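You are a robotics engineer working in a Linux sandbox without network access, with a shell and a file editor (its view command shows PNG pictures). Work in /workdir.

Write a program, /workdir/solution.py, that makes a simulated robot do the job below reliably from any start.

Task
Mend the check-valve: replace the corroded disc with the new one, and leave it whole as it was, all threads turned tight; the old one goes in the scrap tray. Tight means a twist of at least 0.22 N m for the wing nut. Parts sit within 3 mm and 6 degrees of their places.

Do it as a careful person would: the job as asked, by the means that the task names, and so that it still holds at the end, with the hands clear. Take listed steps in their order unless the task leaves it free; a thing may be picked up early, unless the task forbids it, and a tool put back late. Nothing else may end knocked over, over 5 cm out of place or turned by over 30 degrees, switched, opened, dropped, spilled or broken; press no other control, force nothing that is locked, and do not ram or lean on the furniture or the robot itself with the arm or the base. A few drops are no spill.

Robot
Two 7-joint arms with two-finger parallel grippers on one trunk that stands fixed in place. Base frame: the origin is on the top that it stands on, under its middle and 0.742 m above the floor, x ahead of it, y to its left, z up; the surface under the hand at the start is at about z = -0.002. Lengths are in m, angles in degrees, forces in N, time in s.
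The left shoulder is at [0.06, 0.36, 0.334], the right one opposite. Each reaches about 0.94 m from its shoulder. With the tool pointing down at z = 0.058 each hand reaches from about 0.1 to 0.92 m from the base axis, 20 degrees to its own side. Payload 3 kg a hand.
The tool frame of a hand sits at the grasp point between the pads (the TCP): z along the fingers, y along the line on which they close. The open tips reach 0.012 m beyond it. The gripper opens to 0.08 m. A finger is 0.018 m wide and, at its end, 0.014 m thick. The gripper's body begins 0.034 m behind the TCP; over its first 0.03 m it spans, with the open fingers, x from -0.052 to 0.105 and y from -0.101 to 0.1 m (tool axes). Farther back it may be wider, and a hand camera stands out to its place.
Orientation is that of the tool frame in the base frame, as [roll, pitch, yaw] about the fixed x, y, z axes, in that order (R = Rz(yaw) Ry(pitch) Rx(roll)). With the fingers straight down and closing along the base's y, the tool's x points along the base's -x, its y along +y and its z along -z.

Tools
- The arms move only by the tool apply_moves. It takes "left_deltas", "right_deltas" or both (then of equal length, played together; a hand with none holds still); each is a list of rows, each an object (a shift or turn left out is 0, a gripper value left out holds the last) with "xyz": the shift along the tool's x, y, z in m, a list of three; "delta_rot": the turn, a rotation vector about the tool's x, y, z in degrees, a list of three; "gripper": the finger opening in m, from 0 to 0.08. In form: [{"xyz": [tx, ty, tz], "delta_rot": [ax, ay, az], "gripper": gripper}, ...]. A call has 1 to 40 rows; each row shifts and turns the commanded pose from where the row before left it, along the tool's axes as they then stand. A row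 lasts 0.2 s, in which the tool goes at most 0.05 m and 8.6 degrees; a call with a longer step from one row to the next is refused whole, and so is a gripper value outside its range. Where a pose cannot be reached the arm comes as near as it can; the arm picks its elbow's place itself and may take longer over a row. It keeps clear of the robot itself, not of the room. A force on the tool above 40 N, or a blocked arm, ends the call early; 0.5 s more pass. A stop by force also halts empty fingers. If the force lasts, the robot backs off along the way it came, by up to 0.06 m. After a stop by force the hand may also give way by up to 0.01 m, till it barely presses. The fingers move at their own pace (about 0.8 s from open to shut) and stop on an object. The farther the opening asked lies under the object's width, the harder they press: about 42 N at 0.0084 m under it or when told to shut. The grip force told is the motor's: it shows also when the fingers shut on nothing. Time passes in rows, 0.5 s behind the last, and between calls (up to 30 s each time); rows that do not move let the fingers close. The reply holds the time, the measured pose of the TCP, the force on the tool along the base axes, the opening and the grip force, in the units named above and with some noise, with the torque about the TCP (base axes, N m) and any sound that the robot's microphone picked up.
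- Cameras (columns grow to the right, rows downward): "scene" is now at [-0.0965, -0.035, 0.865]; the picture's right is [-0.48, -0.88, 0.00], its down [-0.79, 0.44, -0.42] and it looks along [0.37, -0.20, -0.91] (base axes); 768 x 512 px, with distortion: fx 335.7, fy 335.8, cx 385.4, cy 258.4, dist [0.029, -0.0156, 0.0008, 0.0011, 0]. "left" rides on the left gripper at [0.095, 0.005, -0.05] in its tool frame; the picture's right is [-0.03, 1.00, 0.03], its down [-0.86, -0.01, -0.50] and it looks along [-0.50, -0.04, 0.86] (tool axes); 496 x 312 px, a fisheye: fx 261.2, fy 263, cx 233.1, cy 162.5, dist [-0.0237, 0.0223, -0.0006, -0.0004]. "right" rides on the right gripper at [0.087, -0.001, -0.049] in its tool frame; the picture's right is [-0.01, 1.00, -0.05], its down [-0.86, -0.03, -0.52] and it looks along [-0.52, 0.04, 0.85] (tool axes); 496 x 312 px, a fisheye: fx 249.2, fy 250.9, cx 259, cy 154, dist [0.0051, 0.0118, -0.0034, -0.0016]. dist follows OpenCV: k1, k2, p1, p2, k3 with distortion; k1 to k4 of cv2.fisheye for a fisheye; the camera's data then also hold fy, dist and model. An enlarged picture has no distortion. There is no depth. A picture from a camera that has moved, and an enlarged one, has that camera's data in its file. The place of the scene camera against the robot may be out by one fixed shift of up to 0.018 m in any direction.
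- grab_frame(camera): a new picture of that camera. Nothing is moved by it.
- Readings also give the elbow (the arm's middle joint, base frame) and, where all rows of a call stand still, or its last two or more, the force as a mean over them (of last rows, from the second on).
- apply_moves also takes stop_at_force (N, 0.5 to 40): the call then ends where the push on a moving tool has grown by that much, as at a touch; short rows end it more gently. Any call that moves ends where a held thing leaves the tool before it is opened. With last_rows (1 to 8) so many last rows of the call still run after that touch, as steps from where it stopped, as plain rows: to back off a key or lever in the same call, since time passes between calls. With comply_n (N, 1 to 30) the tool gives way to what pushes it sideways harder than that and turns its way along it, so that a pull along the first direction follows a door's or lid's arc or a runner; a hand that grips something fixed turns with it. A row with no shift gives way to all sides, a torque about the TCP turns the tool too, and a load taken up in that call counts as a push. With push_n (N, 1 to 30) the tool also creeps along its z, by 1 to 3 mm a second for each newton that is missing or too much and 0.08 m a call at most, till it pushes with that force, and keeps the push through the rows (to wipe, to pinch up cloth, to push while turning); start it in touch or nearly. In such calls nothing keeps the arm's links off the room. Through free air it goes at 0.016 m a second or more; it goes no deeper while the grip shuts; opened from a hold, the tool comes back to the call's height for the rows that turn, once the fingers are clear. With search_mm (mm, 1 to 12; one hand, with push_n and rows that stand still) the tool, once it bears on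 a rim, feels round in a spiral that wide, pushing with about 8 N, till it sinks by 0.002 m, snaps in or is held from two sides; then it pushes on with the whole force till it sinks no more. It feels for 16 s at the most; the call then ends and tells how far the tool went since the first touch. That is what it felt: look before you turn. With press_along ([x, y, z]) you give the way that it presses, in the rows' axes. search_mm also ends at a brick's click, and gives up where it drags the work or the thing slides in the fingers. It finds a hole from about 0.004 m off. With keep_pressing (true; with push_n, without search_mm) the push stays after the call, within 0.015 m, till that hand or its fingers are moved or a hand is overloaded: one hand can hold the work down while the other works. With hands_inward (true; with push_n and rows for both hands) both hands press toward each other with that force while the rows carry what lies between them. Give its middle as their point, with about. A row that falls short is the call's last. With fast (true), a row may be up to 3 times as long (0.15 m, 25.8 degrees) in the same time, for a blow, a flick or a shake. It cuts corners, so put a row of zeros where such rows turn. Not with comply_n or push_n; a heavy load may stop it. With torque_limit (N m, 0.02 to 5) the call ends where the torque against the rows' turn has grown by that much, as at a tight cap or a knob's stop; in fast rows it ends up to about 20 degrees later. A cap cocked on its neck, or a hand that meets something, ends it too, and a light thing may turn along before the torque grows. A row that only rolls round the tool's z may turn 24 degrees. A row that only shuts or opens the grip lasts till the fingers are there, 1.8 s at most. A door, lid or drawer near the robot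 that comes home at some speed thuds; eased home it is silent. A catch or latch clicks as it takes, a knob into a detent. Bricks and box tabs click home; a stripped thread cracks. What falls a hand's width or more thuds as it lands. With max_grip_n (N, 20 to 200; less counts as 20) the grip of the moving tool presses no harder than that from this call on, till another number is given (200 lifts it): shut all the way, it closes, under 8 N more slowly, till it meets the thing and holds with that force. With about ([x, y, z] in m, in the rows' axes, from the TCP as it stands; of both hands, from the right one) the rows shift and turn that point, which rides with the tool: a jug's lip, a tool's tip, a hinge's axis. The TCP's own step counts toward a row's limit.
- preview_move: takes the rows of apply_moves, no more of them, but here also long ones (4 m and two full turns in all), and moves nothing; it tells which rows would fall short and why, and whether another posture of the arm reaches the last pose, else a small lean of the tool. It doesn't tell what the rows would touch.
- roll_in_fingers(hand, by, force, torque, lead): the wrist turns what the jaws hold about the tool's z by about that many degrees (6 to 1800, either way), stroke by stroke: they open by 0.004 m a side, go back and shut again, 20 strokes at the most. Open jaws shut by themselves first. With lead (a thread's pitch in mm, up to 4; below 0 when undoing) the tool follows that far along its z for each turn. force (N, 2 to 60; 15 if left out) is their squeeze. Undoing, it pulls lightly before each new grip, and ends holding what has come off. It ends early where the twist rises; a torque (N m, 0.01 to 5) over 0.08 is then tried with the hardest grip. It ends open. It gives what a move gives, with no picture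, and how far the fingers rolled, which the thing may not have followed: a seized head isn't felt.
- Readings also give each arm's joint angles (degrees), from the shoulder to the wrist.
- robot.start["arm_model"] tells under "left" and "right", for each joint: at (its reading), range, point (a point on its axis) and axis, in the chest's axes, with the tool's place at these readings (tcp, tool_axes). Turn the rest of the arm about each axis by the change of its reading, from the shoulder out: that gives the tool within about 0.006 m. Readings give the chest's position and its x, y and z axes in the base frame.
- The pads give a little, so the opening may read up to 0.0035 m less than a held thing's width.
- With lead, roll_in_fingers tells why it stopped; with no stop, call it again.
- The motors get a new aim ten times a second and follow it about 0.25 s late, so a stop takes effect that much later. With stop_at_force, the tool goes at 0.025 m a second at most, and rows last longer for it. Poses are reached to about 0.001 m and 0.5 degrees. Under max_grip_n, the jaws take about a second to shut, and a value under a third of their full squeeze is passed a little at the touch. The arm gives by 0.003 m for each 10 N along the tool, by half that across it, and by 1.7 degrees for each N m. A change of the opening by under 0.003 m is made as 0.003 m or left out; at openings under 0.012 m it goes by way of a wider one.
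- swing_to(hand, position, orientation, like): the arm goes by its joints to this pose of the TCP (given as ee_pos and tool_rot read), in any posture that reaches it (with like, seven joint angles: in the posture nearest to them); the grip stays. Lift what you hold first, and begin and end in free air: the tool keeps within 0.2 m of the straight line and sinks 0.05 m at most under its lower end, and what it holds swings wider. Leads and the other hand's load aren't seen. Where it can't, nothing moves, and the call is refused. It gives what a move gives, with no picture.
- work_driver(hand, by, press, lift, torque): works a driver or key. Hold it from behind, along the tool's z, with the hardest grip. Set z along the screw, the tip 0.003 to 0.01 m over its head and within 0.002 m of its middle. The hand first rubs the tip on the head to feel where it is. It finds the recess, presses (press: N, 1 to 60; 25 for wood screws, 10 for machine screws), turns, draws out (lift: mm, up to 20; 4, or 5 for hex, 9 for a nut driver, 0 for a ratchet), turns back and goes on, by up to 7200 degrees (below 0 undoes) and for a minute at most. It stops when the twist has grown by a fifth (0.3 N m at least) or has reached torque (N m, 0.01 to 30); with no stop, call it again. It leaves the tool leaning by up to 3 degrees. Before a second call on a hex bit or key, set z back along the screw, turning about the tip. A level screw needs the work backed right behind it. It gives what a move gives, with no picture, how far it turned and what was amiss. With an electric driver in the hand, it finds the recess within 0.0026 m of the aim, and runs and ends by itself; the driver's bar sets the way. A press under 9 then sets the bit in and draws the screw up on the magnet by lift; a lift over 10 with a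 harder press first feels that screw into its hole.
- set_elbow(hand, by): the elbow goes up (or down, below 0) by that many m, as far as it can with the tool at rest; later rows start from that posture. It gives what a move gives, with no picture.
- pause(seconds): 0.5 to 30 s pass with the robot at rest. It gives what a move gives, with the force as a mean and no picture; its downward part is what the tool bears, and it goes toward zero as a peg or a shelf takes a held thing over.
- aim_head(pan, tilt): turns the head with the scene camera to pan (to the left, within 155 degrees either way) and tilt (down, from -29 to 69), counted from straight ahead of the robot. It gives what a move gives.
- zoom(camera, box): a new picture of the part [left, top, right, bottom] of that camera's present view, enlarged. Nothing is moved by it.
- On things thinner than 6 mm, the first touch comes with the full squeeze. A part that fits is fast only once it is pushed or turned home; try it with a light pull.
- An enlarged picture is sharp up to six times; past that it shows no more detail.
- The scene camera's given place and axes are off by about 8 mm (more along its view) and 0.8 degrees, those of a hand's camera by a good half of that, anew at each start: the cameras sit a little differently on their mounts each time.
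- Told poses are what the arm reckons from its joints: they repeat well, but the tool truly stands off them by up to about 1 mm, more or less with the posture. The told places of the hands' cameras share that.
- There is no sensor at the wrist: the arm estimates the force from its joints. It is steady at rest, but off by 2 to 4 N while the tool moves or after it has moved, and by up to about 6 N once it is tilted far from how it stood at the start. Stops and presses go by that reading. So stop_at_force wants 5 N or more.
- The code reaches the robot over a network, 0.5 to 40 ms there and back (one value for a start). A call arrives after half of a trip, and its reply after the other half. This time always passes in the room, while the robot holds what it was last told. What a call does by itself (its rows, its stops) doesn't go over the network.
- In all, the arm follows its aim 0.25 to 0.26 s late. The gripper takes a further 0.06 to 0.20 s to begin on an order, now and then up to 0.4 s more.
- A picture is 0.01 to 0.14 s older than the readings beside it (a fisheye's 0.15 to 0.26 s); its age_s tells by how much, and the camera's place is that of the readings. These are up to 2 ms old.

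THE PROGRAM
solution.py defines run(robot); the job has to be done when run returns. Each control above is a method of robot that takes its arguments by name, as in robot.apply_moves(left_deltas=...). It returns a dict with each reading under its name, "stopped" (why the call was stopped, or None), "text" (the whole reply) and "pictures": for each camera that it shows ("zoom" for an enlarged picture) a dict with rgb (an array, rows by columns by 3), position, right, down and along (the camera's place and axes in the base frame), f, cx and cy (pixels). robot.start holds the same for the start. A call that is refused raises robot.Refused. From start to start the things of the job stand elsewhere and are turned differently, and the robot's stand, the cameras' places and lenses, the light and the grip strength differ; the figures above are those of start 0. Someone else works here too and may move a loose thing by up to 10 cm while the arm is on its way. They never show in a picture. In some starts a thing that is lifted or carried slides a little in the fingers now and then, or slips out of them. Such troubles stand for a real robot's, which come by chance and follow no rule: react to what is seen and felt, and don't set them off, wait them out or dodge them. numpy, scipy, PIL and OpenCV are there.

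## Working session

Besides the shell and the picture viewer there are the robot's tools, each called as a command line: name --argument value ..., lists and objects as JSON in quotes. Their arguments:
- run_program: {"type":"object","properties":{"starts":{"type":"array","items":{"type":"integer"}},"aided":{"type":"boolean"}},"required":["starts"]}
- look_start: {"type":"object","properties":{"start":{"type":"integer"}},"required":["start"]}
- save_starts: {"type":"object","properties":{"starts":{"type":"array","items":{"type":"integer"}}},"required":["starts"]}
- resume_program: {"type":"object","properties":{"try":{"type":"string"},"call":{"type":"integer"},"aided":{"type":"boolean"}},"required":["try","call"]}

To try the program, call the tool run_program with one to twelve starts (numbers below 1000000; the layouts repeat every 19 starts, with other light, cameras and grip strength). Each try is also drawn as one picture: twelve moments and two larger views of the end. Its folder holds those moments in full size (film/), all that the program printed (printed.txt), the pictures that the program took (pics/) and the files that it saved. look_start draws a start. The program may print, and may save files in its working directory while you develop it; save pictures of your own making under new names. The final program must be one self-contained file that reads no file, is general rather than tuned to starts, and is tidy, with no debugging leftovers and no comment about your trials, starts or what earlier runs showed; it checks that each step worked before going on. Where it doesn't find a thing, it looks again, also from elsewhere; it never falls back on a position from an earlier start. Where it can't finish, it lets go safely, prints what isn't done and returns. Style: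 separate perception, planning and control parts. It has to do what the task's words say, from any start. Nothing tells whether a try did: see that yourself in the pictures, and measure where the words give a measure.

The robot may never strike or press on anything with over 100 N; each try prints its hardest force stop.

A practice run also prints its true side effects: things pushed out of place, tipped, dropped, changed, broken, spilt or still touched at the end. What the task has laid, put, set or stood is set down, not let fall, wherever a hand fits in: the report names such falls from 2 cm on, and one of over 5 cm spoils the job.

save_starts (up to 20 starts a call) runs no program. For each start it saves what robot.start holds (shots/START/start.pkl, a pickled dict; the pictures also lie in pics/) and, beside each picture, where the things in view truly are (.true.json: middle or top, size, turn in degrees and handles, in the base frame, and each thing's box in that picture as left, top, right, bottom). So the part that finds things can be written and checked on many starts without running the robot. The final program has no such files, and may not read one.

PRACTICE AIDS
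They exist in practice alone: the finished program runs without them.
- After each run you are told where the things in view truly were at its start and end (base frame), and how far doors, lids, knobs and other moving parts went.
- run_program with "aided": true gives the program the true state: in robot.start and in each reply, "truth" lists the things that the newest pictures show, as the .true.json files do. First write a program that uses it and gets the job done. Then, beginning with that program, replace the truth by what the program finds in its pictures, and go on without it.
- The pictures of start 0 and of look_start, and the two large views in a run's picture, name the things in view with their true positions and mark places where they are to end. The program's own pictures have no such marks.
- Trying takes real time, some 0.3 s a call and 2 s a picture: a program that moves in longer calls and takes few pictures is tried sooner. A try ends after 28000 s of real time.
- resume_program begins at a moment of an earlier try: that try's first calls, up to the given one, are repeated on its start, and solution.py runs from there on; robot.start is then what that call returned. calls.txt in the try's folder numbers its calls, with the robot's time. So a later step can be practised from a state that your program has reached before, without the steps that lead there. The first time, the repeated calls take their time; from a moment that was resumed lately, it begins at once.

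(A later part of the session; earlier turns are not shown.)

```bash
cd /workdir && sed -n 420,860p solution.py
```

```text
def gradients(rgb, blur):
    channels = np.log(cv2.GaussianBlur(rgb.astype(np.float32), (0, 0), blur) + 15) @ CONTRAST_AXES.T
    return cv2.Sobel(channels, -1, 1, 0) / 8, cv2.Sobel(channels, -1, 0, 1) / 8


def edge_strength(gx, gy, nx, ny):
    """How much more the colour changes across an edge with this normal than along it."""
    across, along = gx * nx + gy * ny, gx * ny - gy * nx
    return np.maximum(np.linalg.norm(across, axis=-1) - 1.5 * np.linalg.norm(along, axis=-1), 0)


def belief(strength, half=0.025):
    return strength ** 2 / (strength ** 2 + half ** 2)


class View:
    """An enlarged (undistorted) picture; the parts of the camera's own hand stand in its way."""

    def __init__(self, picture, camera, hand=()):
        self.rgb, self.camera, self.hand = np.ascontiguousarray(picture["rgb"]), camera, list(hand)
        self.told = told_pose(picture)
        self.f, self.centre = picture["f"], np.array([picture["cx"], picture["cy"]])
        self.size = np.array(self.rgb.shape[1::-1])
        self.gradients = gradients(self.rgb, 1.1)

    @property
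    def pose(self):
        return self.told @ self.camera.error

    def project(self, points):
        v = self.pose.inverse()(points)
        return v[..., :2] / np.maximum(v[..., 2:], 1e-3) * self.f + self.centre

    def ray(self, pixels):
        v = (np.asarray(pixels, float) - self.centre) / self.f
        return unit(np.concatenate([v, np.ones_like(v[..., :1])], -1) @ self.pose.R.T)

    def on_level(self, pixels, z):
        ray = self.ray(pixels)
        return self.pose.p + ray * (z - self.pose.p[2]) / np.minimum(ray[..., 2:], -0.05)

    def pixel_size(self, points):
        return np.maximum(self.pose.inverse()(points)[..., 2], 0.02) / self.f

    def shows(self, points, others=()):
        pixels = self.project(points)
        shown = np.all((pixels > 3) & (pixels < self.size - 4), axis=1)
        for other in (*self.hand, *others):
            shown &= ~other.hides(points, self.pose.p)
        return shown

    def sample(self, image, points):
        pixels = np.clip(self.project(points).round(), 0, self.size - 1).astype(int)
        return image[pixels[..., 1], pixels[..., 0]]

    def silhouette(self, things):
        mask = np.zeros(self.rgb.shape[:2], np.uint8)
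        for thing in things:
            for solid in thing.shape.solids:
                pixels = np.clip(self.project(thing.placed(solid)), -9999, 9999).round().astype(np.int32)
                cv2.fillConvexPoly(mask, cv2.convexHull(pixels), 1)
        return mask > 0

    def hand_mask(self):
        return grown(self.silhouette(self.hand), 0.03 * self.f)

    def colours(self):
        """Masks of the colours that tell the things apart, judged against the green of the bench."""
        red, green, blue = cv2.split(np.log(cv2.GaussianBlur(self.rgb.astype(np.float32), (0, 0), 1.2) + 4))
        tones = np.dstack([red - green, green - blue, green])
        if self.camera.bench_tone is None:
            ahead = block(np.arange(0.1, 0.5, 0.01), np.arange(-0.45, 0.45, 0.01), [0])
            samples = self.sample(tones, ahead[self.shows(ahead)])
            self.camera.bench_tone = np.median(samples[samples[:, 0] <= np.median(samples[:, 0])], axis=0)
        redder, yellower, brighter = np.moveaxis(tones - self.camera.bench_tone, 2, 0)
        below_orange = (yellower < 0.85 * redder - 0.3) | (redder > 1)
        return {"red": below_orange & (redder > 0.4),
                "brass": ~below_orange & (redder > 0) & (yellower > 0.1) & (redder + yellower > 0.35),
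                "yellow": ~below_orange & (redder > 0.2) & (yellower > 0.45),
                "green": redder < -0.1,
                "white": (redder - yellower > 0.12) & (redder < 0.45) & (brighter > 0.1),
                "bench": (np.abs(redder) < 0.12) & (np.abs(redder - yellower) < 0.16) & (np.abs(brighter) < 0.9)}


class Edges:
    """A thing's visible edge points, each matched to the nearest clear edge of a picture."""

    def __init__(self, view, thing, others, reach):
        seen, _ = thing.shape.edges_seen_from(thing.local(view.pose.p))
        shown = view.shows(thing.placed(thing.shape.points[seen]), others)
        seen = seen[shown]
        self.view, self.points = view, thing.shape.points[seen]
        self.planes, self.weights, self.support, self.extent = np.zeros((0, 3)), np.zeros(0), 0.0, 0.0
        if len(seen) == 0:
            return
        points = thing.placed(self.points)
        pixels, size = view.project(points), view.pixel_size(points)
        along = view.project(points + 0.1 * MM * thing.shape.tangents[seen] @ thing.pose.R.T) - pixels
        lengths = np.linalg.norm(along, axis=1) * size / (0.1 * MM)
        across = unit(along)[:, ::-1] * [1, -1]
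        width = np.maximum(reach / size, 1.0)
        count = int(np.clip(2.5 * np.median(width), 3, 40))
        steps = np.arange(-count, count + 1)
        probes = (pixels[:, None] + across[:, None] * steps[:, None]).astype(np.float32)
        gx, gy = (cv2.remap(g, probes, None, cv2.INTER_LINEAR) for g in view.gradients)
        strength = edge_strength(gx, gy, across[:, None, :1], across[:, None, 1:])
        before, here, after = strength[:, :-2], strength[:, 1:-1], strength[:, 2:]
        peaks = belief(here) * ((here > before) & (here >= after))
        merit = peaks * np.exp(-0.5 * (steps[1:-1] / width[:, None]) ** 2)
        best = np.arange(len(seen)), merit.argmax(1)
        fine = 0.5 * (before - after)[best] / np.minimum((before + after - 2 * here)[best], -1e-9)
        found = pixels + across * (steps[1:-1][best[1]] + np.clip(fine, -0.5, 0.5))[:, None]
        self.planes = unit(np.c_[across * view.f, np.sum(across * (view.centre - found), 1)])
        self.weights = peaks[best] * lengths
        self.support = float(merit[best] @ lengths)
        self.extent = float(max(lengths.sum(), 0.25 * len(shown)))


def support(views, thing, others=(), reach=0.5 * MM):
    """The share of the thing's edges that the pictures bear out."""
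    edges = [Edges(view, thing, others, reach) for view in views]
    return sum(e.support for e in edges) / (sum(e.extent for e in edges) + 1e-9)


def adjust(thing, edges, freedom, reach, axes=np.eye(3)):
    """Moves the thing a step towards the matched edges.

    freedom holds the spreads of its shift (m) and turn (degrees) in the given axes and,
    optionally, of its size and of the shift and turn of the camera, which is corrected in place.
    """
    spread = np.zeros(13)
    spread[:len(freedom)] = freedom
    rows, misses = [], []
    for e in edges:
        eye, points = e.view.pose, thing.placed(e.points)
        normals, arms, rays = e.planes @ eye.R.T, points - thing.pose.p, points - eye.p
        misses.append(np.sum(normals * rays, 1))
        rows.append(np.c_[normals @ axes, np.radians(np.cross(arms, normals)) @ axes, np.sum(normals * arms, 1),
                          -e.planes, -np.radians(np.cross(rays, normals)) @ eye.R])
    rows, misses = np.vstack(rows) * spread, np.concatenate(misses)
    trust, step = np.concatenate([e.weights for e in edges]) / MM ** 2, np.zeros(13)
    for _ in range(6):
        weights = trust / (1 + ((misses + rows @ step) / (0.6 * reach)) ** 2)
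        step = -np.linalg.solve(rows.T @ (rows * weights[:, None]) + np.eye(13), rows.T @ (weights * misses))
    step *= spread
    camera = edges[0].view.camera
    camera.error = camera.error @ Pose(step[7:10]) @ turn(step[10:])
    pose = thing.pose.shifted(axes @ step[:3]).turned(axes @ step[3:6])
    return Thing(thing.shape, pose, thing.size * (1 + step[6]))


def fit(views, thing, others, freedom, reach=2 * MM, axes=np.eye(3)):
    """The thing drawn onto the pictures' edges from about reach away."""
    for r in np.geomspace(reach, 0.4 * MM, 7):
        thing = adjust(thing, [Edges(view, thing, others, r) for view in views], freedom, r, axes)
    return thing


def best_fit(views, guesses, others, freedom, reach=2 * MM, axes=np.eye(3)):
    """The best of the fits that start from the guesses, and its support."""
    fits = [fit(views, guess, others, freedom, reach, axes) for guess in guesses]
    return max(((f, support(views, f, others)) for f in fits), key=lambda pair: pair[1], default=(None, 0.0))


def sweep(view, guesses, colour, others, span, keep):
    """Slides each guess level over the picture, up to span away; gives the best placed ones first."""
    middle = guesses[0].middle
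    cell = max(guesses[0].radius / 45, 0.55 * MM, float(view.pixel_size(middle)))
    shrink = float(view.pixel_size(middle)) / cell
    gx, gy = gradients(cv2.resize(view.rgb, None, fx=shrink, fy=shrink, interpolation=cv2.INTER_AREA), 0.7)
    maps = [belief(edge_strength(gx, gy, np.cos(a), np.sin(a)), 0.04) for a in np.arange(12) * np.pi / 12]
    maps = [cv2.GaussianBlur(cv2.dilate(m.astype(np.float32), np.ones((2, 2))), (0, 0), 1.0) for m in maps]
    maps.append(cv2.resize(view.colours[colour].astype(np.float32), maps[0].shape[::-1],
                           interpolation=cv2.INTER_AREA))
    pad = int(span / cell) + 1
    windows = np.lib.stride_tricks.sliding_window_view(
        np.pad(maps, ((0, 0), (pad, pad + 1), (pad, pad + 1))), (2 * pad + 1, 2 * pad + 1), axis=(1, 2))
    ranked = []
    for guess in guesses:
        seen, _ = guess.shape.edges_seen_from(guess.local(view.pose.p))
        seen = seen[::len(seen) // 150 + 1]
        shown = seen[view.shows(guess.placed(guess.shape.points[seen]), others)]
        if len(shown) < 0.25 * len(seen):
            continue
        points = guess.placed(guess.shape.points[shown])
        pixels = view.project(points)
        along = view.project(points + 0.1 * MM * guess.shape.tangents[shown] @ guess.pose.R.T) - pixels
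        normal = np.round(np.arctan2(-along[:, 0], along[:, 1]) * 12 / np.pi).astype(int) % 12
        columns, rows = (pixels * shrink).astype(int).T
        lengths = np.linalg.norm(along, axis=1)
        merit = np.tensordot(lengths / lengths.sum(), windows[normal, rows, columns], 1)
        merit += 0.4 * windows[-1, rows, columns].mean(0)
        shift = (np.array(np.unravel_index(merit.argmax(), merit.shape))[::-1] - pad) / shrink
        place = view.on_level(view.project(guess.middle) + shift, guess.middle[2])
        ranked.append((merit.max(), guess.at(guess.pose.shifted(place - guess.middle))))
    return [guess for _, guess in sorted(ranked, key=lambda pair: -pair[0])[:keep]]


def grown(mask, pixels):
    """The mask widened, or narrowed where pixels is below zero."""
    disk = cv2.getStructuringElement(cv2.MORPH_ELLIPSE, (2 * int(abs(pixels)) + 1,) * 2)
    return (cv2.dilate if pixels > 0 else cv2.erode)(mask.astype(np.uint8), disk) > 0


def patches(view, mask, z, least, most):
    """Connected patches of the mask with an area (m^2, at height z) in the range: (mask, middle), largest first."""
    _, labels, stats, centres = cv2.connectedComponentsWithStats(mask.astype(np.uint8))
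    middles = view.on_level(centres, z)
    areas = stats[:, cv2.CC_STAT_AREA] * view.pixel_size(middles) ** 2
    return [(labels == i, middles[i]) for i in np.argsort(-areas) if i > 0 and least < areas[i] < most]


# ---------------------------------------------------------------------------
# Perception: finding the things of the job
# ---------------------------------------------------------------------------

FAIR_SUPPORT, GOOD_SUPPORT, SURE_SUPPORT = 0.35, 0.48, 0.6
VALVE_SUPPORT = 0.42
ON_THE_LEVEL = [5 * MM, 5 * MM, 0, 0, 0, 6]
ANY_WAY = [5 * MM, 5 * MM, 5 * MM, 3, 3, 6]
ON_THE_STUD = [2 * MM, 2 * MM, 2 * MM, 0, 0, 6]
IN_THE_GRIP = [2 * MM, 0.5 * MM, 2 * MM, 0, 5, 5]


def surrounded(view, mask, colour):
    """The share of the patch's surroundings that has the colour."""
    around = grown(mask, 14) & ~grown(mask, 5)
    return np.count_nonzero(view.colours[colour] & around) / max(np.count_nonzero(around), 1)


def coloured(view, thing, colour, others):
    """The share of the thing's outline that is filled with the colour, where nothing stands before it."""
    nearer = [t for t in others if 0.02 < view.pixel_size(t.middle) * view.f < view.pixel_size(thing.middle) * view.f]
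    shown = view.silhouette([thing]) & ~view.silhouette(nearer + view.hand)
    return np.count_nonzero(view.colours[colour] & shown) / max(np.count_nonzero(shown), 1)


def valve_places(view):
    """Where the picture shows something large and red on the bench, the likeliest place first."""
    red = grown(grown(view.colours["red"], 2), -2)
    ranked = [(surrounded(view, mask, "bench"), middle) for mask, middle in patches(view, red, 0.05, 0.005, 0.05)]
    return [middle * [1, 1, 0] for share, middle in sorted(ranked, key=lambda pair: -pair[0]) if share > 0.15]


def match_valve(view, shape, place, yaws, size=1.0):
    """The valve as this one picture shows it near the place, or None."""
    guesses = sweep(view, [Thing(shape, standing(place, yaw), size) for yaw in yaws], "red", [], 0.045, 3)
    valve, share = best_fit([view], guesses, [], ANY_WAY, 4 * MM)
    return valve if share > VALVE_SUPPORT else None


def calibrate(views, valve, size_spread):
    """Fits the valve and the camera's error together; None where too few pictures bear the result out.

    The arm's reckoning is a little off in each picture, so each is matched by itself, roughly and then finely,
    and none is given up for missing the joint fit by a millimetre or two.
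    """
    freedom, camera = [0.01, 0.01, 0.01, 0, 0, 2, size_spread] + [6 * MM] * 3 + [0.6] * 3, views[0].camera
    for turns in ([-4, 0, 4], [-1, 0, 1]):
        yaws = valve.pose.yaw + np.array(turns)
        matches = [(view, match_valve(view, valve.shape, valve.pose.p, yaws, valve.size)) for view in views]
        edges = [Edges(view, match, [], 0.6 * MM) for view, match in matches if match]
        if len(edges) < 4:
            break
        for reach in np.geomspace(20 * MM, 3 * MM, 5):
            valve = adjust(valve, edges, freedom, reach)
    camera.calibrated = len(edges) >= 4 and support([e.view for e in edges], valve, [], 1.5 * MM) > SURE_SUPPORT
    if not camera.calibrated:
        camera.error = Pose()
    return valve if camera.calibrated else None


def find_leaflet(views, valve):
    """The card that stands behind the valve, from the straight line along which its white meets the bench."""
    place, borders = valve.pose.p, []
    for view in views:
        border = grown(grown(view.colours["white"], -1), 3) & grown(grown(view.colours["bench"], -4), 6)
        borders.append(view.on_level(np.argwhere(border & ~view.hand_mask)[:, ::-1], place[2]) - place)
    points = np.unique((np.vstack(borders) / (4 * MM)).round(), axis=0) * 4 * MM
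    points = points[np.linalg.norm(points, axis=1) < 0.45]
    feet = []
    for yaw, distance in itertools.product(range(-40, 41), np.arange(0.06, 0.3, 4 * MM)):
        across, along, _ = (points @ turn(yaw * Z).R).T
        marks = np.unique(along[np.abs(across - distance) < 4 * MM].round(2))
        marks = max(np.split(marks, np.flatnonzero(np.diff(marks) > 0.1) + 1), key=len)
        feet.append((marks, yaw, distance))
    marks, yaw, distance = max(feet, key=lambda foot: len(foot[0]))
    if len(marks) < 12:
        return None
    pose = standing(place, yaw) @ Pose([distance, (marks[0] + marks[-1]) / 2, 0])
    return Thing(leaflet_shape(max(np.ptp(marks), 2 * LEAFLET_WIDTH - np.ptp(marks))), pose)


def find_tray(views, world):
    """The yellow tray, whose length and width vary, or None."""
    table, others = world.table, world.things(world.tray)
    shapes = [tray_shape(length * MM, width * MM) for length in (141, 150, 159) for width in (112, 120, 128)]
    for colour, view in itertools.product(("yellow", "brass"), views):
        for mask, middle in patches(view, grown(grown(view.colours[colour], 3), -3), table, 0.003, 0.04):
            if surrounded(view, mask, "bench") > 0.1:
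                trays = [Thing(shape, standing(middle, yaw)) for shape in shapes for yaw in range(0, 180, 5)]
                trays = sweep(view, trays, "brass", others, 0.06, 6)
                tray, share = best_fit(views, trays, others, ON_THE_LEVEL, 4 * MM)
                if share > FAIR_SUPPORT and coloured(view, tray, "brass", others) > 0.6:
                    return tray
    return None


def enough_support(match, part):
    """Less is asked of a part in the shadow of its seat, and of the corroded disc, which is as green as the bench.

    The rings of an empty bore look somewhat like a disc, so a new or a lost disc gets no such allowance there.
    """
    off_seat = np.linalg.norm(match.middle - part.at(part.seat).middle)
    if part.kind is OLD_DISC:
        return GOOD_SUPPORT if part.lost and off_seat < part.radius else FAIR_SUPPORT
    return FAIR_SUPPORT if off_seat < 2 * MM and part.kind is not NEW_DISC else GOOD_SUPPORT


def match_part(view, part, others, span):
    """The part, resting as it is believed to, within span of where it is believed to be, and its support."""
    yaws = [0] if part.shape is DISC and part.upright else range(-20, 21, 10)
    guesses = sweep(view, [part.at(part.pose.turned(yaw * Z)) for yaw in yaws], part.kind.colour, others, span, 2)
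    return best_fit([view], [part] + guesses, others, ON_THE_LEVEL)


def match_on_stud(view, nut, others):
    """The nut at whatever turn it has, as high as the line of sight to it passes its stud, and its support."""
    guesses = [nut.at(nut.seat @ standing(rise * MM * Z, yaw))
               for rise in np.arange(0, THREAD_LENGTH + 2, 1.5) for yaw in range(0, 180, 10)]
    guesses = sweep(view, guesses, nut.kind.colour, others, 4 * MM, 6)
    match, share = best_fit([view], [nut] + guesses, others, ON_THE_STUD, 1.5 * MM)
    sight = match.middle - view.pose.p
    level = sight * [1, 1, 0]
    return match.at(match.pose.shifted(sight * ((nut.seat.p - match.pose.p) @ level) / (level @ level))), share


def match_held(view, part, tool, others):
    """The part as it sits between the pads, where it can only slide, swivel and spin, and its support."""
    spins = [0] if part.shape is DISC else range(-30, 31, 6)
    hold, downward, match = tool.inverse() @ part.pose, unit(-Z @ tool.R * [1, 0, 1]), part
    for slides, swivels in ((range(-2, 7, 2), (-10, 0, 10)), (range(-12, 25, 2), range(-30, 31, 10))):
        guesses = [part.at(tool @ Pose(slide * MM * downward) @ turn(swivel * Y) @ hold @ turn(spin * Z))
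                   for slide, swivel, spin in itertools.product(slides, swivels, spins)]
        guesses.sort(key=lambda guess: -support([view], guess, others, 1 * MM))
        match, share = best_fit([view], [match] + guesses[:4], others, IN_THE_GRIP, 1.5 * MM, tool.R)
        if share > SURE_SUPPORT:
            break
    return match, share


def tumbled(part, most_tilt, step):
    """The turns by which the part can be tilted so far to any side, about step degrees apart."""
    return [turn(bearing * Z) @ turn(tilt * Y) @ turn(spin * Z) for tilt in range(0, most_tilt + 1, step)
            for bearing in np.arange(0, 360, 360 / int(1 + 360 / step * np.sin(np.radians(tilt))))
            for spin in ([0] if part.shape is DISC else np.arange(0, 180, 22.5))]


def sunken(match, others):
    """Whether the match lies overturned within another thing, as one that follows the rings of the bore does."""
    return match.pose.tilt > 60 and any(thing.comes_near(match.middle[None], 0) for thing in others)


def match_anyhow(views, part, place, others):
    """The part at any tilt and turn with its bulk near the place, or in its seat, and its support."""
    bulk = part.shape.points.mean(0) * part.size
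    choices = [[part.at(pose.shifted(place - pose(bulk))) for pose in tumbled(part, 180, 18)]]
    if part.shape is DISC and flat_distance(place, part.seat.p) < part.radius:
        choices.append([part.at(pose.shifted(part.seat(bulk) - pose(bulk))) for pose in tumbled(part, 35, 7)])
    guesses = []
    for view, choice in itertools.product(views, choices):
        for guess in sweep(view, choice, part.kind.colour, others, 0.6 * part.radius, 6):
            ray = unit(guess.middle - view.pose.p) * part.radius
            along = [guess.at(guess.pose.shifted(share * ray)) for share in np.linspace(-0.7, 0.7, 15)]
            guesses.append(max(along, key=lambda thing: support(views, thing, others, 0.07 * part.radius)))
    guesses = [fit(views, guess, others, ANY_WAY, 0.12 * part.radius) for guess in guesses]
    return best_fit(views, [g for g in guesses if not sunken(g, others)] + [part.at(part.seat)], others, ANY_WAY)


def landings(part, world):
    """Where a part last known over the valve or the tray would come down; there its colour may not give it away."""
    drops = [part.middle - fall * Z for fall in np.arange(0, part.middle[2] - world.table, 4 * MM)]
    under = [thing for thing in world.things(part) if thing in (world.valve, world.tray) or thing.shape is BONNET]
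    return [place for place in drops if any(thing.comes_near(place[None], 12 * MM) for thing in under)][:1]


def vacant(view, place, radius, others):
    """Whether the picture shows nothing unknown that stands out from the bench within radius of the place."""
    cells = place + np.vstack([ring(r, 0) for r in np.arange(5 * MM, radius, 4 * MM)])
    covered = view.hand_mask | grown(view.silhouette([t for t in others if t.radius < 0.2]), 8)
    cells = cells[view.shows(cells) & ~view.sample(covered, cells)]
    striking = grown(view.colours["brass"] | view.colours["red"], -3)
    return np.count_nonzero(view.sample(striking, cells)) <= 0.02 * len(cells)


def sightings(views, part, world):
    """Places at which wide pictures agree on something unknown of the part's colour, the likeliest first."""
    step, colour, others = 4 * MM, part.kind.colour, world.things(part)
    offsets = np.arange(-0.35, 0.35, step)
    grid = np.stack(np.meshgrid(offsets, offsets, np.arange(step, 0.13, step)), -1) + [*part.pose.p[:2], world.table]
    solid = sum(view.sample(view.colours[colour], grid).astype(int) for view in views) >= 2
    points = grid[solid]
    votes = np.zeros(len(points))
    for view in views:
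        alike = [thing for thing in others if thing.radius > 0.2 or coloured(view, thing, colour, []) > 0.3]
        explained = grown(view.silhouette(alike), 5) | view.hand_mask
        telling = view.shows(points, others) & ~view.sample(explained, points)
        votes += telling * np.where(view.sample(grown(view.colours[colour], 2), points), 1, -len(views))
    solid[solid] = votes >= 2
    labels, _ = ndimage.label(solid, np.ones((3, 3, 3)))
    ranked = []
    for label, count in enumerate(np.bincount(labels.ravel())):
        oddness = abs(np.log(count * step ** 3 / (2.5 * part.shape.volume)))
        if oddness < 2.2:
            place = grid[labels == label].mean(0)
            oddness += 10 * (flat_distance(place, part.pose.p) + place[2]) + world.valve.comes_near(place[None], 0.015)
            ranked.append((oddness, place))
    return [place for _, place in sorted(ranked, key=lambda pair: pair[0])]


class BenchMap:
    """Which cells round the valve are bare, how high unknown things on the others may stand, and doubtful spots."""
    CELL, CELLS, LOW, TALL = 0.01, 141, 0.07, 0.3

    def __init__(self, views, world):
        self.corner = world.valve.pose.p - self.CELL * (self.CELLS // 2) * (X + Y)
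        self.cells = self.corner + self.CELL * block(range(self.CELLS), range(self.CELLS), [0])
        bare, low, known = np.zeros((3, len(self.cells)), bool)
        for view in views:
            shown = view.shows(self.cells) & ~view.sample(view.hand_mask, self.cells)
            covered = view.sample(grown(view.silhouette(world.things()), 3), self.cells)
            bare |= shown & ~covered & view.sample(grown(view.colours["bench"], -1), self.cells)
            low |= shown & ~covered & ~view.sample(grown(grown(view.colours["white"], 20), -20), self.cells)
        for thing in world.things():
            known |= thing.distance(self.cells) < 0.035
        square = (self.CELLS, self.CELLS)
        free = grown(grown((bare | known).reshape(square), 1), -1)
```

```bash
cd /workdir && sed -n 860,1330p solution.py
```

```text
        free = grown(grown((bare | known).reshape(square), 1), -1)
        tall = grown(grown(~free & ~low.reshape(square), -3), 4)
        self.heights = self.corner[2] + np.where(tall, self.TALL, np.where(free, 0, self.LOW))
        self.room = self.CELL * cv2.distanceTransform(free.astype(np.uint8), cv2.DIST_L2, 5).ravel()
        self.doubts = []

    def clearance(self, points):
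        rows, columns = np.clip(((points - self.corner)[:, :2] / self.CELL).round(), 0, self.CELLS - 1).astype(int).T
        return np.min(points[:, 2] - self.heights[rows, columns])


# ---------------------------------------------------------------------------
# Planning: reach, clearance, routes, viewpoints and grasps
# ---------------------------------------------------------------------------

SHUT, AJAR, WIDE = 0.0, 0.03, 0.08
LOW, HIGH = 0.1, 0.36
BERTH, FREE_AIR, LIFT = 15 * MM, 12 * MM, 3 * MM
CAMERA_SLANT = 30
NEAR_SIGHTS = [(0.19, 30), (0.2, 0), (0.22, 45)]
FAR_SIGHTS = [(0.33, 0), (0.33, 30)]

# gap: kept by the hand's body; wary: of unknown things too; bent, stretched: shoulder to wrist; spin: kept spare
Leeway = namedtuple("Leeway", "gap wary bent stretched spin")
LEEWAYS = [Leeway(12 * MM, True, 0.23, 0.69, 30), Leeway(5 * MM, True, 0.213, 0.703, 30),
           Leeway(5 * MM, False, 0.213, 0.703, 20), Leeway(1 * MM, False, 0.18, 0.714, 12)]
# hold: the part's pose in the tool's frame
Load = namedtuple("Load", "part hold")
Grasp = namedtuple("Grasp", "tool opening")


def leeways_for(part):
    """Standing a part up takes all the lean that the hand can have near the bench."""
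    return LEEWAYS if part.upright else LEEWAYS[1:]


def down(yaw, lean=0.0):
    """Tool axes with the fingers down, x towards yaw, and the camera's side raised by lean."""
    return (turn([0, 0, yaw]) @ turn([180, 0, 0]) @ turn([0, lean, 0])).R


def line(start, goal, step=0.04):
    count = int(max(np.linalg.norm(goal.p - start.p) / step, np.linalg.norm(start.rotvec_to(goal)) / 8.4)) + 1
    return [start.towards(goal, (i + 1) / count) for i in range(count)]


def path(corners, step=0.045):
    return [pose for start, goal in zip(corners, corners[1:]) for pose in line(start, goal, step)]


def roll(start, angle, step=23.0):
    count = int(abs(angle) / step) + 1
    return [start @ turn(angle * (i + 1) / count * Z) for i in range(count)]


class Reach:
    """An arm's kinematics with its elbow up. The spin is the last joint's turn about the tool's z."""

    def __init__(self, model, chest):
        points, axes, z = chest(model["point"]), np.array(model["axis"]), np.array(model["tool_axes"][2])
        self.shoulder, elbow, wrist = points[[1, 3, 4]]
        self.upper, self.fore = np.linalg.norm(elbow - self.shoulder), np.linalg.norm(wrist - elbow)
        self.swing_sense = np.sign(axes[0][2])
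        self.crook = abs(wrap(angle_between(axes[4], wrist - elbow), 180))
        hand = chest(model["tcp"]) - wrist
        self.length, self.offset = hand @ z, np.linalg.norm(np.cross(hand, z))
        spins = np.sign(axes[6] @ z) * np.array(model["range"][6])
        self.middle_spin, self.most_spin = spins.mean(), np.ptp(spins) / 2

    def posture(self, tool):
        """The elbow, the wrist, and the way from the wrist out to the tool's axis."""
        z = tool.R[:, 2]
        forearm = unit((tool.p - self.length * z - self.shoulder) * [1, 1, 0])
        outward = unit(forearm - (forearm @ z) * z)
        for _ in range(4):
            out = unit(forearm - (forearm @ z) * z + max(0.3 - forearm @ outward, 0) * outward)
            wrist = tool.p - self.length * z - self.offset * out
            span, along = np.linalg.norm(wrist - self.shoulder), unit(wrist - self.shoulder)
            up = unit(Z - along[2] * along)
            near = np.clip((self.upper ** 2 - self.fore ** 2 + span ** 2) / (2 * span), -self.upper, self.upper)
            rise = np.sqrt(self.upper ** 2 - near ** 2)
            dip = np.arctan2(rise, span - near) + np.radians(self.crook)
            forearm = np.cos(dip) * along - np.sin(dip) * up
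        return self.shoulder + near * along + rise * up, wrist, out

    def spin(self, tool):
        """The spin, counted from the middle of its range."""
        return wrap(-heading(-self.posture(tool)[2] @ tool.R) - self.middle_spin)

    def reaches(self, tool, leeway):
        elbow, wrist, out = self.posture(tool)
        outward = unit((wrist - self.shoulder) * [1, 1, 0])
        nearest = wrist if wrist[2] > self.shoulder[2] else [*wrist[:2], self.shoulder[2]]
        return (np.linalg.norm(nearest - self.shoulder) > leeway.bent
                and np.linalg.norm(wrist - self.shoulder) < leeway.stretched
                and out @ unit(wrist - elbow) > -0.05 and abs(out @ np.cross(Z, outward)) < 0.6
                and abs(self.spin(tool)) < self.most_spin - leeway.spin)

    def span(self, tool):
        return np.linalg.norm(self.posture(tool)[1] - self.shoulder)

    def raised(self, tool, height):
        """The tool at that height, drawn in as far as the arm's length asks."""
        longest = max(self.span(tool) + 3 * MM, LEEWAYS[0].stretched)
        tool = tool.shifted((height - tool.p[2]) * Z)
        while self.span(tool) > longest:
            tool = tool.shifted(5 * MM * unit((self.shoulder - tool.p) * [1, 1, 0]))
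        return tool

    def unfolded(self, tool):
        """The tool moved out as far as the elbow's limit asks."""
        outward = unit((tool.p - self.shoulder) * [1, 1, 0])
        while self.span(tool) < LEEWAYS[1].bent:
            tool = tool.shifted(5 * MM * outward)
        return tool

    def plain(self, bearing, radius):
        """The pose high over the bench in which the arm points to the bearing without any twist."""
        return Pose(standing([*self.shoulder[:2], HIGH + 0.04], bearing)(radius * X), down(bearing + 180))

    def arc(self, start, goal):
        """Poses round the shoulder from start to goal, with the spin kept within its range."""
        spins = [self.spin(start), self.spin(goal)]
        before, after = (pose @ turn(-spin * Z) for pose, spin in zip((start, goal), spins))
        ends = np.array([[heading(pose.p - self.shoulder), flat_distance(pose.p, self.shoulder), pose.p[2], spin]
                         for pose, spin in zip((start, goal), spins)])

        def at(share):
            bearing, radius, z, spin = ends[0] + share * (ends[1] - ends[0])
            place = standing([*self.shoulder[:2], z], bearing)(radius * X)
            return Pose(place, (before.towards(after, share) @ turn(spin * Z)).R)

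        marks = [at(share) for share in np.linspace(0, 1, 5)]
        count = int(4 * max(max(np.linalg.norm(b.p - a.p) / 0.04, np.linalg.norm(a.rotvec_to(b)) / 8)
                            for a, b in zip(marks, marks[1:]))) + 1
        return [at((i + 1) / count) for i in range(count)]


class Planner:
    """Chooses poses and routes for one arm."""

    def __init__(self, world, reach):
        self.world, self.reach = world, reach
        self.own = first(t for t in world.stands if t.shape is SHOULDER and t.comes_near(reach.shoulder[None], 0))
        self.berth, self.unreached = BERTH, []

    def bulk(self, tool):
        return [Thing(PALM, tool), Thing(WRIST, Pose(self.reach.posture(tool)[1]))]

    def clear(self, things, gap, wary, without=()):
        for thing in things:
            points = thing.placed(thing.shape.points)
            low = self.world.map.clearance(points) if wary and self.world.map else thing.foot - self.world.table
            if low < gap or points[:, 0].max() > self.world.back + 1 * MM:
                return False
            if any(thing.touches(other, gap) for other in self.world.things(*without, self.own)):
                return False
        return True

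    def fits(self, tool, leeway, without=()):
        """Whether the arm reaches the pose and the hand's body has room there."""
        if leeway.wary and any(Pose([*tool.p[:2], goal.p[2]], tool.R).near(goal, 0.04, 25) for goal in self.unreached):
            return False
        return self.reach.reaches(tool, leeway) and self.clear(self.bulk(tool), leeway.gap, leeway.wary, without)

    def allows(self, tool, opening, leeway, finger_gap=0.3 * MM, without=()):
        return self.fits(tool, leeway, without) and self.clear(fingers(tool, opening), finger_gap, leeway.wary, without)

    def passes(self, tool, opening, load, gap, wary):
        things = whole_hand(tool, opening) + ([load.part.at(tool @ load.hold)] if load else [])
        return self.clear(things, gap, wary, self.world.stands + ([load.part] if load else []))

    def above(self, tool, opening, load=None):
        """The lowest pose straight above the given one that is in free air."""
        for rise in np.arange(0.025, 0.15, 0.005):
            if self.passes(tool.shifted(rise * Z), opening, load, FREE_AIR, False):
                break
        return tool.shifted(rise * Z)

    def route(self, start, goal, opening, load=None):
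        """Up, across at the lowest clear height, and down."""
        lowest = self.world.table + LOW * (flat_distance(start.p, goal.p) > 0.02)
        for height in np.arange(max(start.p[2], goal.p[2], lowest), 1.0, 0.02):
            over_start, over_goal = (self.reach.raised(pose, height) for pose in (start, goal))
            across = [over_start, *map(self.in_bounds, self.reach.arc(over_start, over_goal)[:-1]), over_goal]
            if height > HIGH or all(self.passes(tool, opening, load, 10 * MM, True) for tool in path(across, 0.015)):
                corners = [start, over_start, *across, over_goal, goal]
                corners = [start, *map(self.in_bounds, path(corners)[:-1]), goal]
                return path(corners)

    def in_bounds(self, tool):
        """The pose moved aside until hand and wrist keep off the back wall and the robot's own parts."""
        tool = self.reach.unfolded(tool.shifted(min(self.world.back - tool(PALM.corners)[:, 0].max(), 0) * X))
        for stand in self.world.stands:
            while stand is not self.own and any(thing.touches(stand, self.berth) for thing in self.bulk(tool)):
                tool = tool.shifted(5 * MM * unit((tool.p - stand.pose.p) * [1, 1, 0]))
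        return tool

    def viewpoints(self, camera, point, sights):
        """Tool poses that aim the camera at the point; a sight is a distance and a slant from straight down."""
        eye = camera.mount @ camera.error
        aims = [(down(yaw, CAMERA_SLANT - slant), eye(distance * Z))
                for distance, slant in sights for yaw in range(0, 360, 15)]
        poses = [Pose(point - axes @ aim, axes) for axes, aim in aims]
        return [tool for tool in poses if self.allows(tool, AJAR, LEEWAYS[0]._replace(gap=0.025), 0.02)]

    def lookouts(self, camera, place, radius, count):
        """Viewpoints that between them show the most of the bench within radius of the place."""
        cells = place + np.vstack([ring(share * radius, 0.01, corners=16) for share in np.linspace(0.15, 1, 6)])
        sights = []
        for point, sight in itertools.product(place + ring(radius / 2, 0, corners=4), FAR_SIGHTS):
            for tool in self.viewpoints(camera, point, [sight]):
                eye, blinds = tool @ camera.mount, self.world.things() + fingers(tool, AJAR)
                hidden = np.any([thing.hides(cells, eye.p) for thing in blinds], axis=0)
                sights.append((tool, eye.p, ~hidden & (unit(cells - eye.p) @ eye.R[:, 2] > 0.82)))
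        need = np.ones(len(cells))
        for _ in range(count):
            if sights:
                tool, eye, seen = max(sights, key=lambda sight: sight[2] @ need)
                need[seen] *= 0.1
                sights = [sight for sight in sights if np.linalg.norm(sight[1] - eye) > 0.08]
                yield tool

    def grasps(self, part):
        """Grasps that hold an upright part by its round middle, the plainest first."""
        place, outward = part.pose(part.grip), heading(part.pose.p - self.reach.shoulder)
        if part.kind is WING_NUT:
            poses = [Pose(place, down(part.pose.yaw + yaw)) for yaw in (0, 180)]
        else:
            poses = [Pose(place, down(part.pose.yaw + yaw)) for yaw in range(0, 360, 15)]
            poses += [Pose(place, down(outward + yaw + aside, lean))
                      for yaw in (0, 180) for aside in (0, -20, 20) for lean in (-12, 12, 22, 30, 36, 42)]
        poses.sort(key=lambda tool: 8 * (180 - tool.tilt) + abs(self.reach.spin(tool)))
        return [Grasp(tool, part.opening) for tool in poses if part.upright]

    def stroke(self, nut, way):
        """The grasp and the angle of a stroke that ends a quarter turn past the middle spin; way 1 tightens."""
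        grasp = min(self.grasps(nut), key=lambda grasp: abs(way * self.reach.spin(grasp.tool) + 60))
        return grasp, way * 90 - self.reach.spin(grasp.tool)

    def can_turn(self, nut, leeway):
        grasp, angle = self.stroke(nut, 1)
        return all(self.fits(tool, leeway, [nut]) for tool in roll(grasp.tool @ turn(angle * Z), -180))

    def hemmed_in(self, part, target):
        """Whether a wing nut left at the target would leave no room for a hand square to its wings."""
        tools = (Pose(target.p + part.grip, down(target.yaw + yaw)) for yaw in (0, 180))
        return (part.kind is WING_NUT and not part.stays_lying(target)
                and not any(self.clear([Thing(PALM, tool)], LEEWAYS[1].gap, False, [part]) for tool in tools))

    def placing(self, part, hold, opening, targets, leeway):
        """The first of the target poses to which the tool can bring the part that it holds so."""
        return first(target for target in targets
                     if self.allows(target.shifted(LIFT * Z) @ hold.inverse(), opening, leeway, without=[part])
                     and not self.hemmed_in(part, target))

    def admits(self, part, grasp, leeway):
        """Whether the hand can come straight down to the grasp."""
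        tool, opening = grasp
        way = (thing for rise in range(0, 70, 10) for thing in whole_hand(tool.shifted(rise * MM * Z), opening))
        return self.allows(tool, opening, leeway, without=[part]) and self.clear(way, 0, False, self.world.stands)

    def transfer(self, part, grasps, targets, leeway):
        """The first of the grasps with which the part can be both taken and brought to one of the targets."""
        return first(grasp for grasp in grasps if self.admits(part, grasp, leeway)
                     and self.placing(part, grasp.tool.inverse() @ part.pose, grasp.opening, targets, leeway))


def between_pads(part, hold, depths=(-6 * MM, FINGER_TIP), half_width=9 * MM):
    """The middle and the width of what lies between the pads of a part so posed in the tool's frame."""
    x, y, z = part.at(hold).placed(part.shape.points).T
    y = y[(np.abs(x) < half_width) & (z > depths[0]) & (z < depths[1])]
    return ((y.min() + y.max()) / 2, np.ptp(y)) if len(y) else (0.0, 0.0)


def settled_hold(part, tool, width):
    """The part's pose in the tool's frame once the pads, now width apart, have turned and centred it."""
    holds = [tool.turned(yaw * Z).inverse() @ part.pose for yaw in sorted(range(-48, 49, 3), key=abs)]
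    hold = min(holds, key=lambda hold: max(abs(between_pads(part, hold)[1] - width), 3 * MM))
    return hold.shifted(-between_pads(part, hold)[0] * Y)


def pinch(part, tool, play):
    """The grasp at about that pose with that play on each side, or None where the pads would find no hold."""
    hold = tool.inverse() @ part.pose
    middle, widest = between_pads(part, hold, (-6 * MM, FINGER_TIP + 1 * MM), 11 * MM)
    held, inner = between_pads(part, hold)[1], between_pads(part, hold, (-6 * MM, FINGER_TIP - 4 * MM))[1]
    tool = tool @ Pose(middle * Y)
    if inner < 4 * MM or held - inner > 3 * MM or widest + 2 * play > WIDE:
        return None
    if any(finger.touches(part, 0) for finger in fingers(tool, widest + 1 * MM)):
        return None
    return Grasp(tool, max(widest + 2 * play, 13 * MM))


def righted(part, rest):
    """The part's pose with its tilt brought down to rest, standing on the origin's level."""
    axis = part.pose.R[:, 0] if part.pose.tilt > 170 else unit(np.cross(Z, part.pose.R[:, 2]))
    pose = Pose(R=part.pose.R).turned(min(rest - part.pose.tilt, 0) * axis)
    return pose.shifted(-part.at(pose).foot * Z)


def makeshift_grasps(part, rest):
    """Grasps for a part that has fallen over or is hemmed in, with which it can be set down at the tilt rest."""
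    top, floor = heading(part.pose.R[:, 2 if 30 < part.pose.tilt < 150 else 0]), part.foot + 1 * MM
    barely, amply = (righted(part, share * rest) @ part.pose.inverse() for share in (1, 0.6))
    ranked = []
    leans = (-32, -27, -20, -10, 0, 15, 30, 40, 47, 54)
    for yaw, lean, bank in itertools.product(range(0, 360, 15), leans, range(-36, 37, 12)):
        axes = down(top + yaw, lean) @ turn(bank * X).R
        tips = min(finger.foot for finger in fingers(Pose(R=axes), part.opening))
        closing = np.abs(axes[:, 1] @ part.pose.R)
        if part.kind is WING_NUT and closing[2] > 0.55:  # a finger would wedge between the wings
            continue
        skew = angle_between(closing, closing * ([1, 1, 0] if part.shape is DISC else closing == closing.max()))
        for (rank, handle), rise, play in itertools.product(enumerate(part.kind.handles), (0, 4, 10, 20), (7, 3)):
            place = part.placed(handle * MM)
            tool = Pose([*place[:2], max(place[2], floor - tips) + rise * MM], axes)
            if Thing(PALM, barely @ tool).foot > -LIFT:
                cost = 4 * skew + abs(lean) + abs(bank) + 30 * rank + 5 * rise - 4 * play
                ranked.append((cost + 30 * (Thing(PALM, amply @ tool).foot < 0), tool, play * MM))
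    return filter(None, (pinch(part, tool, play) for _, tool, play in sorted(ranked, key=lambda entry: entry[0])))


def most_varied(poses, count, present):
    """That many of the poses, each as unlike those before it as can be."""
    def unlike(a, b):
        return np.linalg.norm(a.rotvec_to(b)) + 2 * abs(a.tilt - b.tilt) + 500 * abs(a.p[2] - b.p[2])

    chosen = [present]
    for _ in range(min(count, len(poses))):
        chosen.append(max(poses, key=lambda pose: min(unlike(pose, other) for other in chosen)))
    return chosen[1:]


def with_turns(poses, step):
    """Each of the poses at every turn about the vertical, the smallest turns first."""
    return [pose.turned(yaw * Z) for pose in poses for yaw in sorted(range(-180, 180, step), key=abs)]


def seat_targets(world, part):
    if part.kind is VALVE_BONNET:
        return [part.seat]
    return with_turns([standing(part.seat.p, part.pose.yaw)], 15)


def tray_targets(world, part):
    tray = world.tray
    room = np.maximum(tray.shape.corners.max(0) - 0.046, 0)
    places = sorted(block((0, -room[0], room[0]), (0, -room[1], room[1]), [TRAY_FLOOR]), key=np.linalg.norm)
    return with_turns([standing(tray.placed(place), part.pose.yaw) for place in places], 15)


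def free_spots(world, part):
    """Spots for a part that is laid aside: near by, with room all round, and handy for both arms."""
    cells = world.map.cells
    room = np.min([world.map.room] + [thing.distance(cells) for thing in world.things(part)], axis=0) - part.radius
    headroom = np.min([thing.distance(cells) for thing in world.things() if thing.radius > 0.2], axis=0)
    spans = np.array([np.linalg.norm(cells - t.pose.p, axis=1) for t in world.stands if t.shape is ARM_BASE])
    cost = np.linalg.norm(cells - part.pose.p, axis=1) + 0.3 * (room < 0.025)
    cost += 0.2 * np.any((spans < 0.35) | (spans > 0.75), axis=0)
    cost += sum(np.linalg.norm(cells - doubt, axis=1) < part.radius + 0.04 for doubt in world.map.doubts)
    cost -= 2 * (np.minimum(room, 0.07) + np.minimum(headroom, 0.18))
    spots = []
    for cell in cells[room > 8 * MM][np.argsort(cost[room > 8 * MM])]:
        if len(spots) < 25 and all(flat_distance(cell, spot) > 0.035 for spot in spots):
            spots.append(cell)
    return spots


def bench_targets(world, part, most_tilt=180):
    """Poses on free spots: upright, else so tilted that the part falls onto its foot, else on its flank or as now."""
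    rests = [*np.linspace(0, part.kind.topple, 7), part.kind.flank, 180]
    rests, spots = np.unique(np.minimum(rests, min(part.pose.tilt, most_tilt))), free_spots(world, part)
    return with_turns([righted(part, rest).shifted(spot) for rest in rests for spot in spots], 45)


# ---------------------------------------------------------------------------
# Control: one arm with its hand and camera
# ---------------------------------------------------------------------------

MOST_ROWS = 40
ASIDE, DRAWN_IN = -45, 0.42
PARK_BEARING = {"left": 0, "right": -135}
PARK_RADIUS = {"left": DRAWN_IN, "right": 0.54}


class Mishap(Exception):
    """A step went wrong; another try may mend it."""


class NoGrasp(Mishap):
    """No hand can take the part as it lies."""


class Arm:
    def __init__(self, robot, side, planner):
        self.robot, self.side, self.planner, self.reply = robot, side, planner, robot.start
        self.bias = np.zeros(3)
        self.aim = self.pose
        self.camera = Camera(robot.start["pictures"][side], self.pose)
        self.load = None

    def reading(self, name):
        return np.array(self.reply[f"{self.side}_{name}"])

    @property
    def pose(self):
        axes = Rotation.from_euler("xyz", self.reading("tool_rot"), degrees=True).as_matrix()
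        return Pose(self.reading("ee_pos") + self.bias, axes)

    @property
    def eye(self):
        return self.pose @ self.camera.mount

    @property
    def width(self):
        return float(self.reading("gripper_width"))

    @property
    def grips(self):
        return self.reading("grip_force") > 5 and self.width > 2 * MM

    def play(self, steps, opening=None, **options):
        """Runs steps, each a tool pose or a finger opening, one to a row. Gives why it was stopped, or None."""
        rows = []
        for step in steps:
            if isinstance(step, Pose):
                rows.append({"xyz": self.aim.inverse()(step.p).round(6).tolist(),
                             "delta_rot": self.aim.rotvec_to(step).round(4).tolist()})
                self.aim = step
            else:
                rows.append({"gripper": float(step)})
        if opening is not None:
            rows[0]["gripper"] = float(opening)
        for done in range(0, len(rows), MOST_ROWS):
            self.reply = self.robot.apply_moves(**{f"{self.side}_deltas": rows[done:done + MOST_ROWS]}, **options)
            if self.reply["stopped"]:
                self.aim = self.pose
                break
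        self.track_load()
        return self.reply["stopped"]

    def track_load(self):
        """Moves the load with the hand. One that is gone without having stopped the move fell before it began."""
        if self.load:
            part, gone = self.load.part, self.width < 2 * MM
            if self.reply["stopped"] or not gone:
                part.pose = self.pose @ self.load.hold
            if gone:
                part.lost, self.load = True, None
                raise Mishap(f"the {part.name} left the fingers")

    def move(self, steps, opening=None, **options):
        """Like play, for steps that nothing should stop."""
        stopped = self.play(steps, opening, **options)
        if stopped:
            raise Mishap(f"the {self.side} arm was stopped: {stopped}")

    def arrive(self, steps, opening=None):
        """Runs steps that end in free air and comes to rest there; tells whether the arm has kept up."""
        goal = steps[-1]
        self.move(steps + [goal] * 2, opening)
        if not self.pose.near(goal, 1.5 * MM, 1):
            self.aim = self.pose
        return self.pose.near(goal, 8 * MM, 4)

    def go(self, goal, opening=None):
        """Goes through free air to the goal; after a route that failed, the next gives the other arm more room."""
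        self.raise_elbow()
        arrived = self.arrive(self.planner.route(self.aim, goal, max(self.width, opening or 0), self.load), opening)
```

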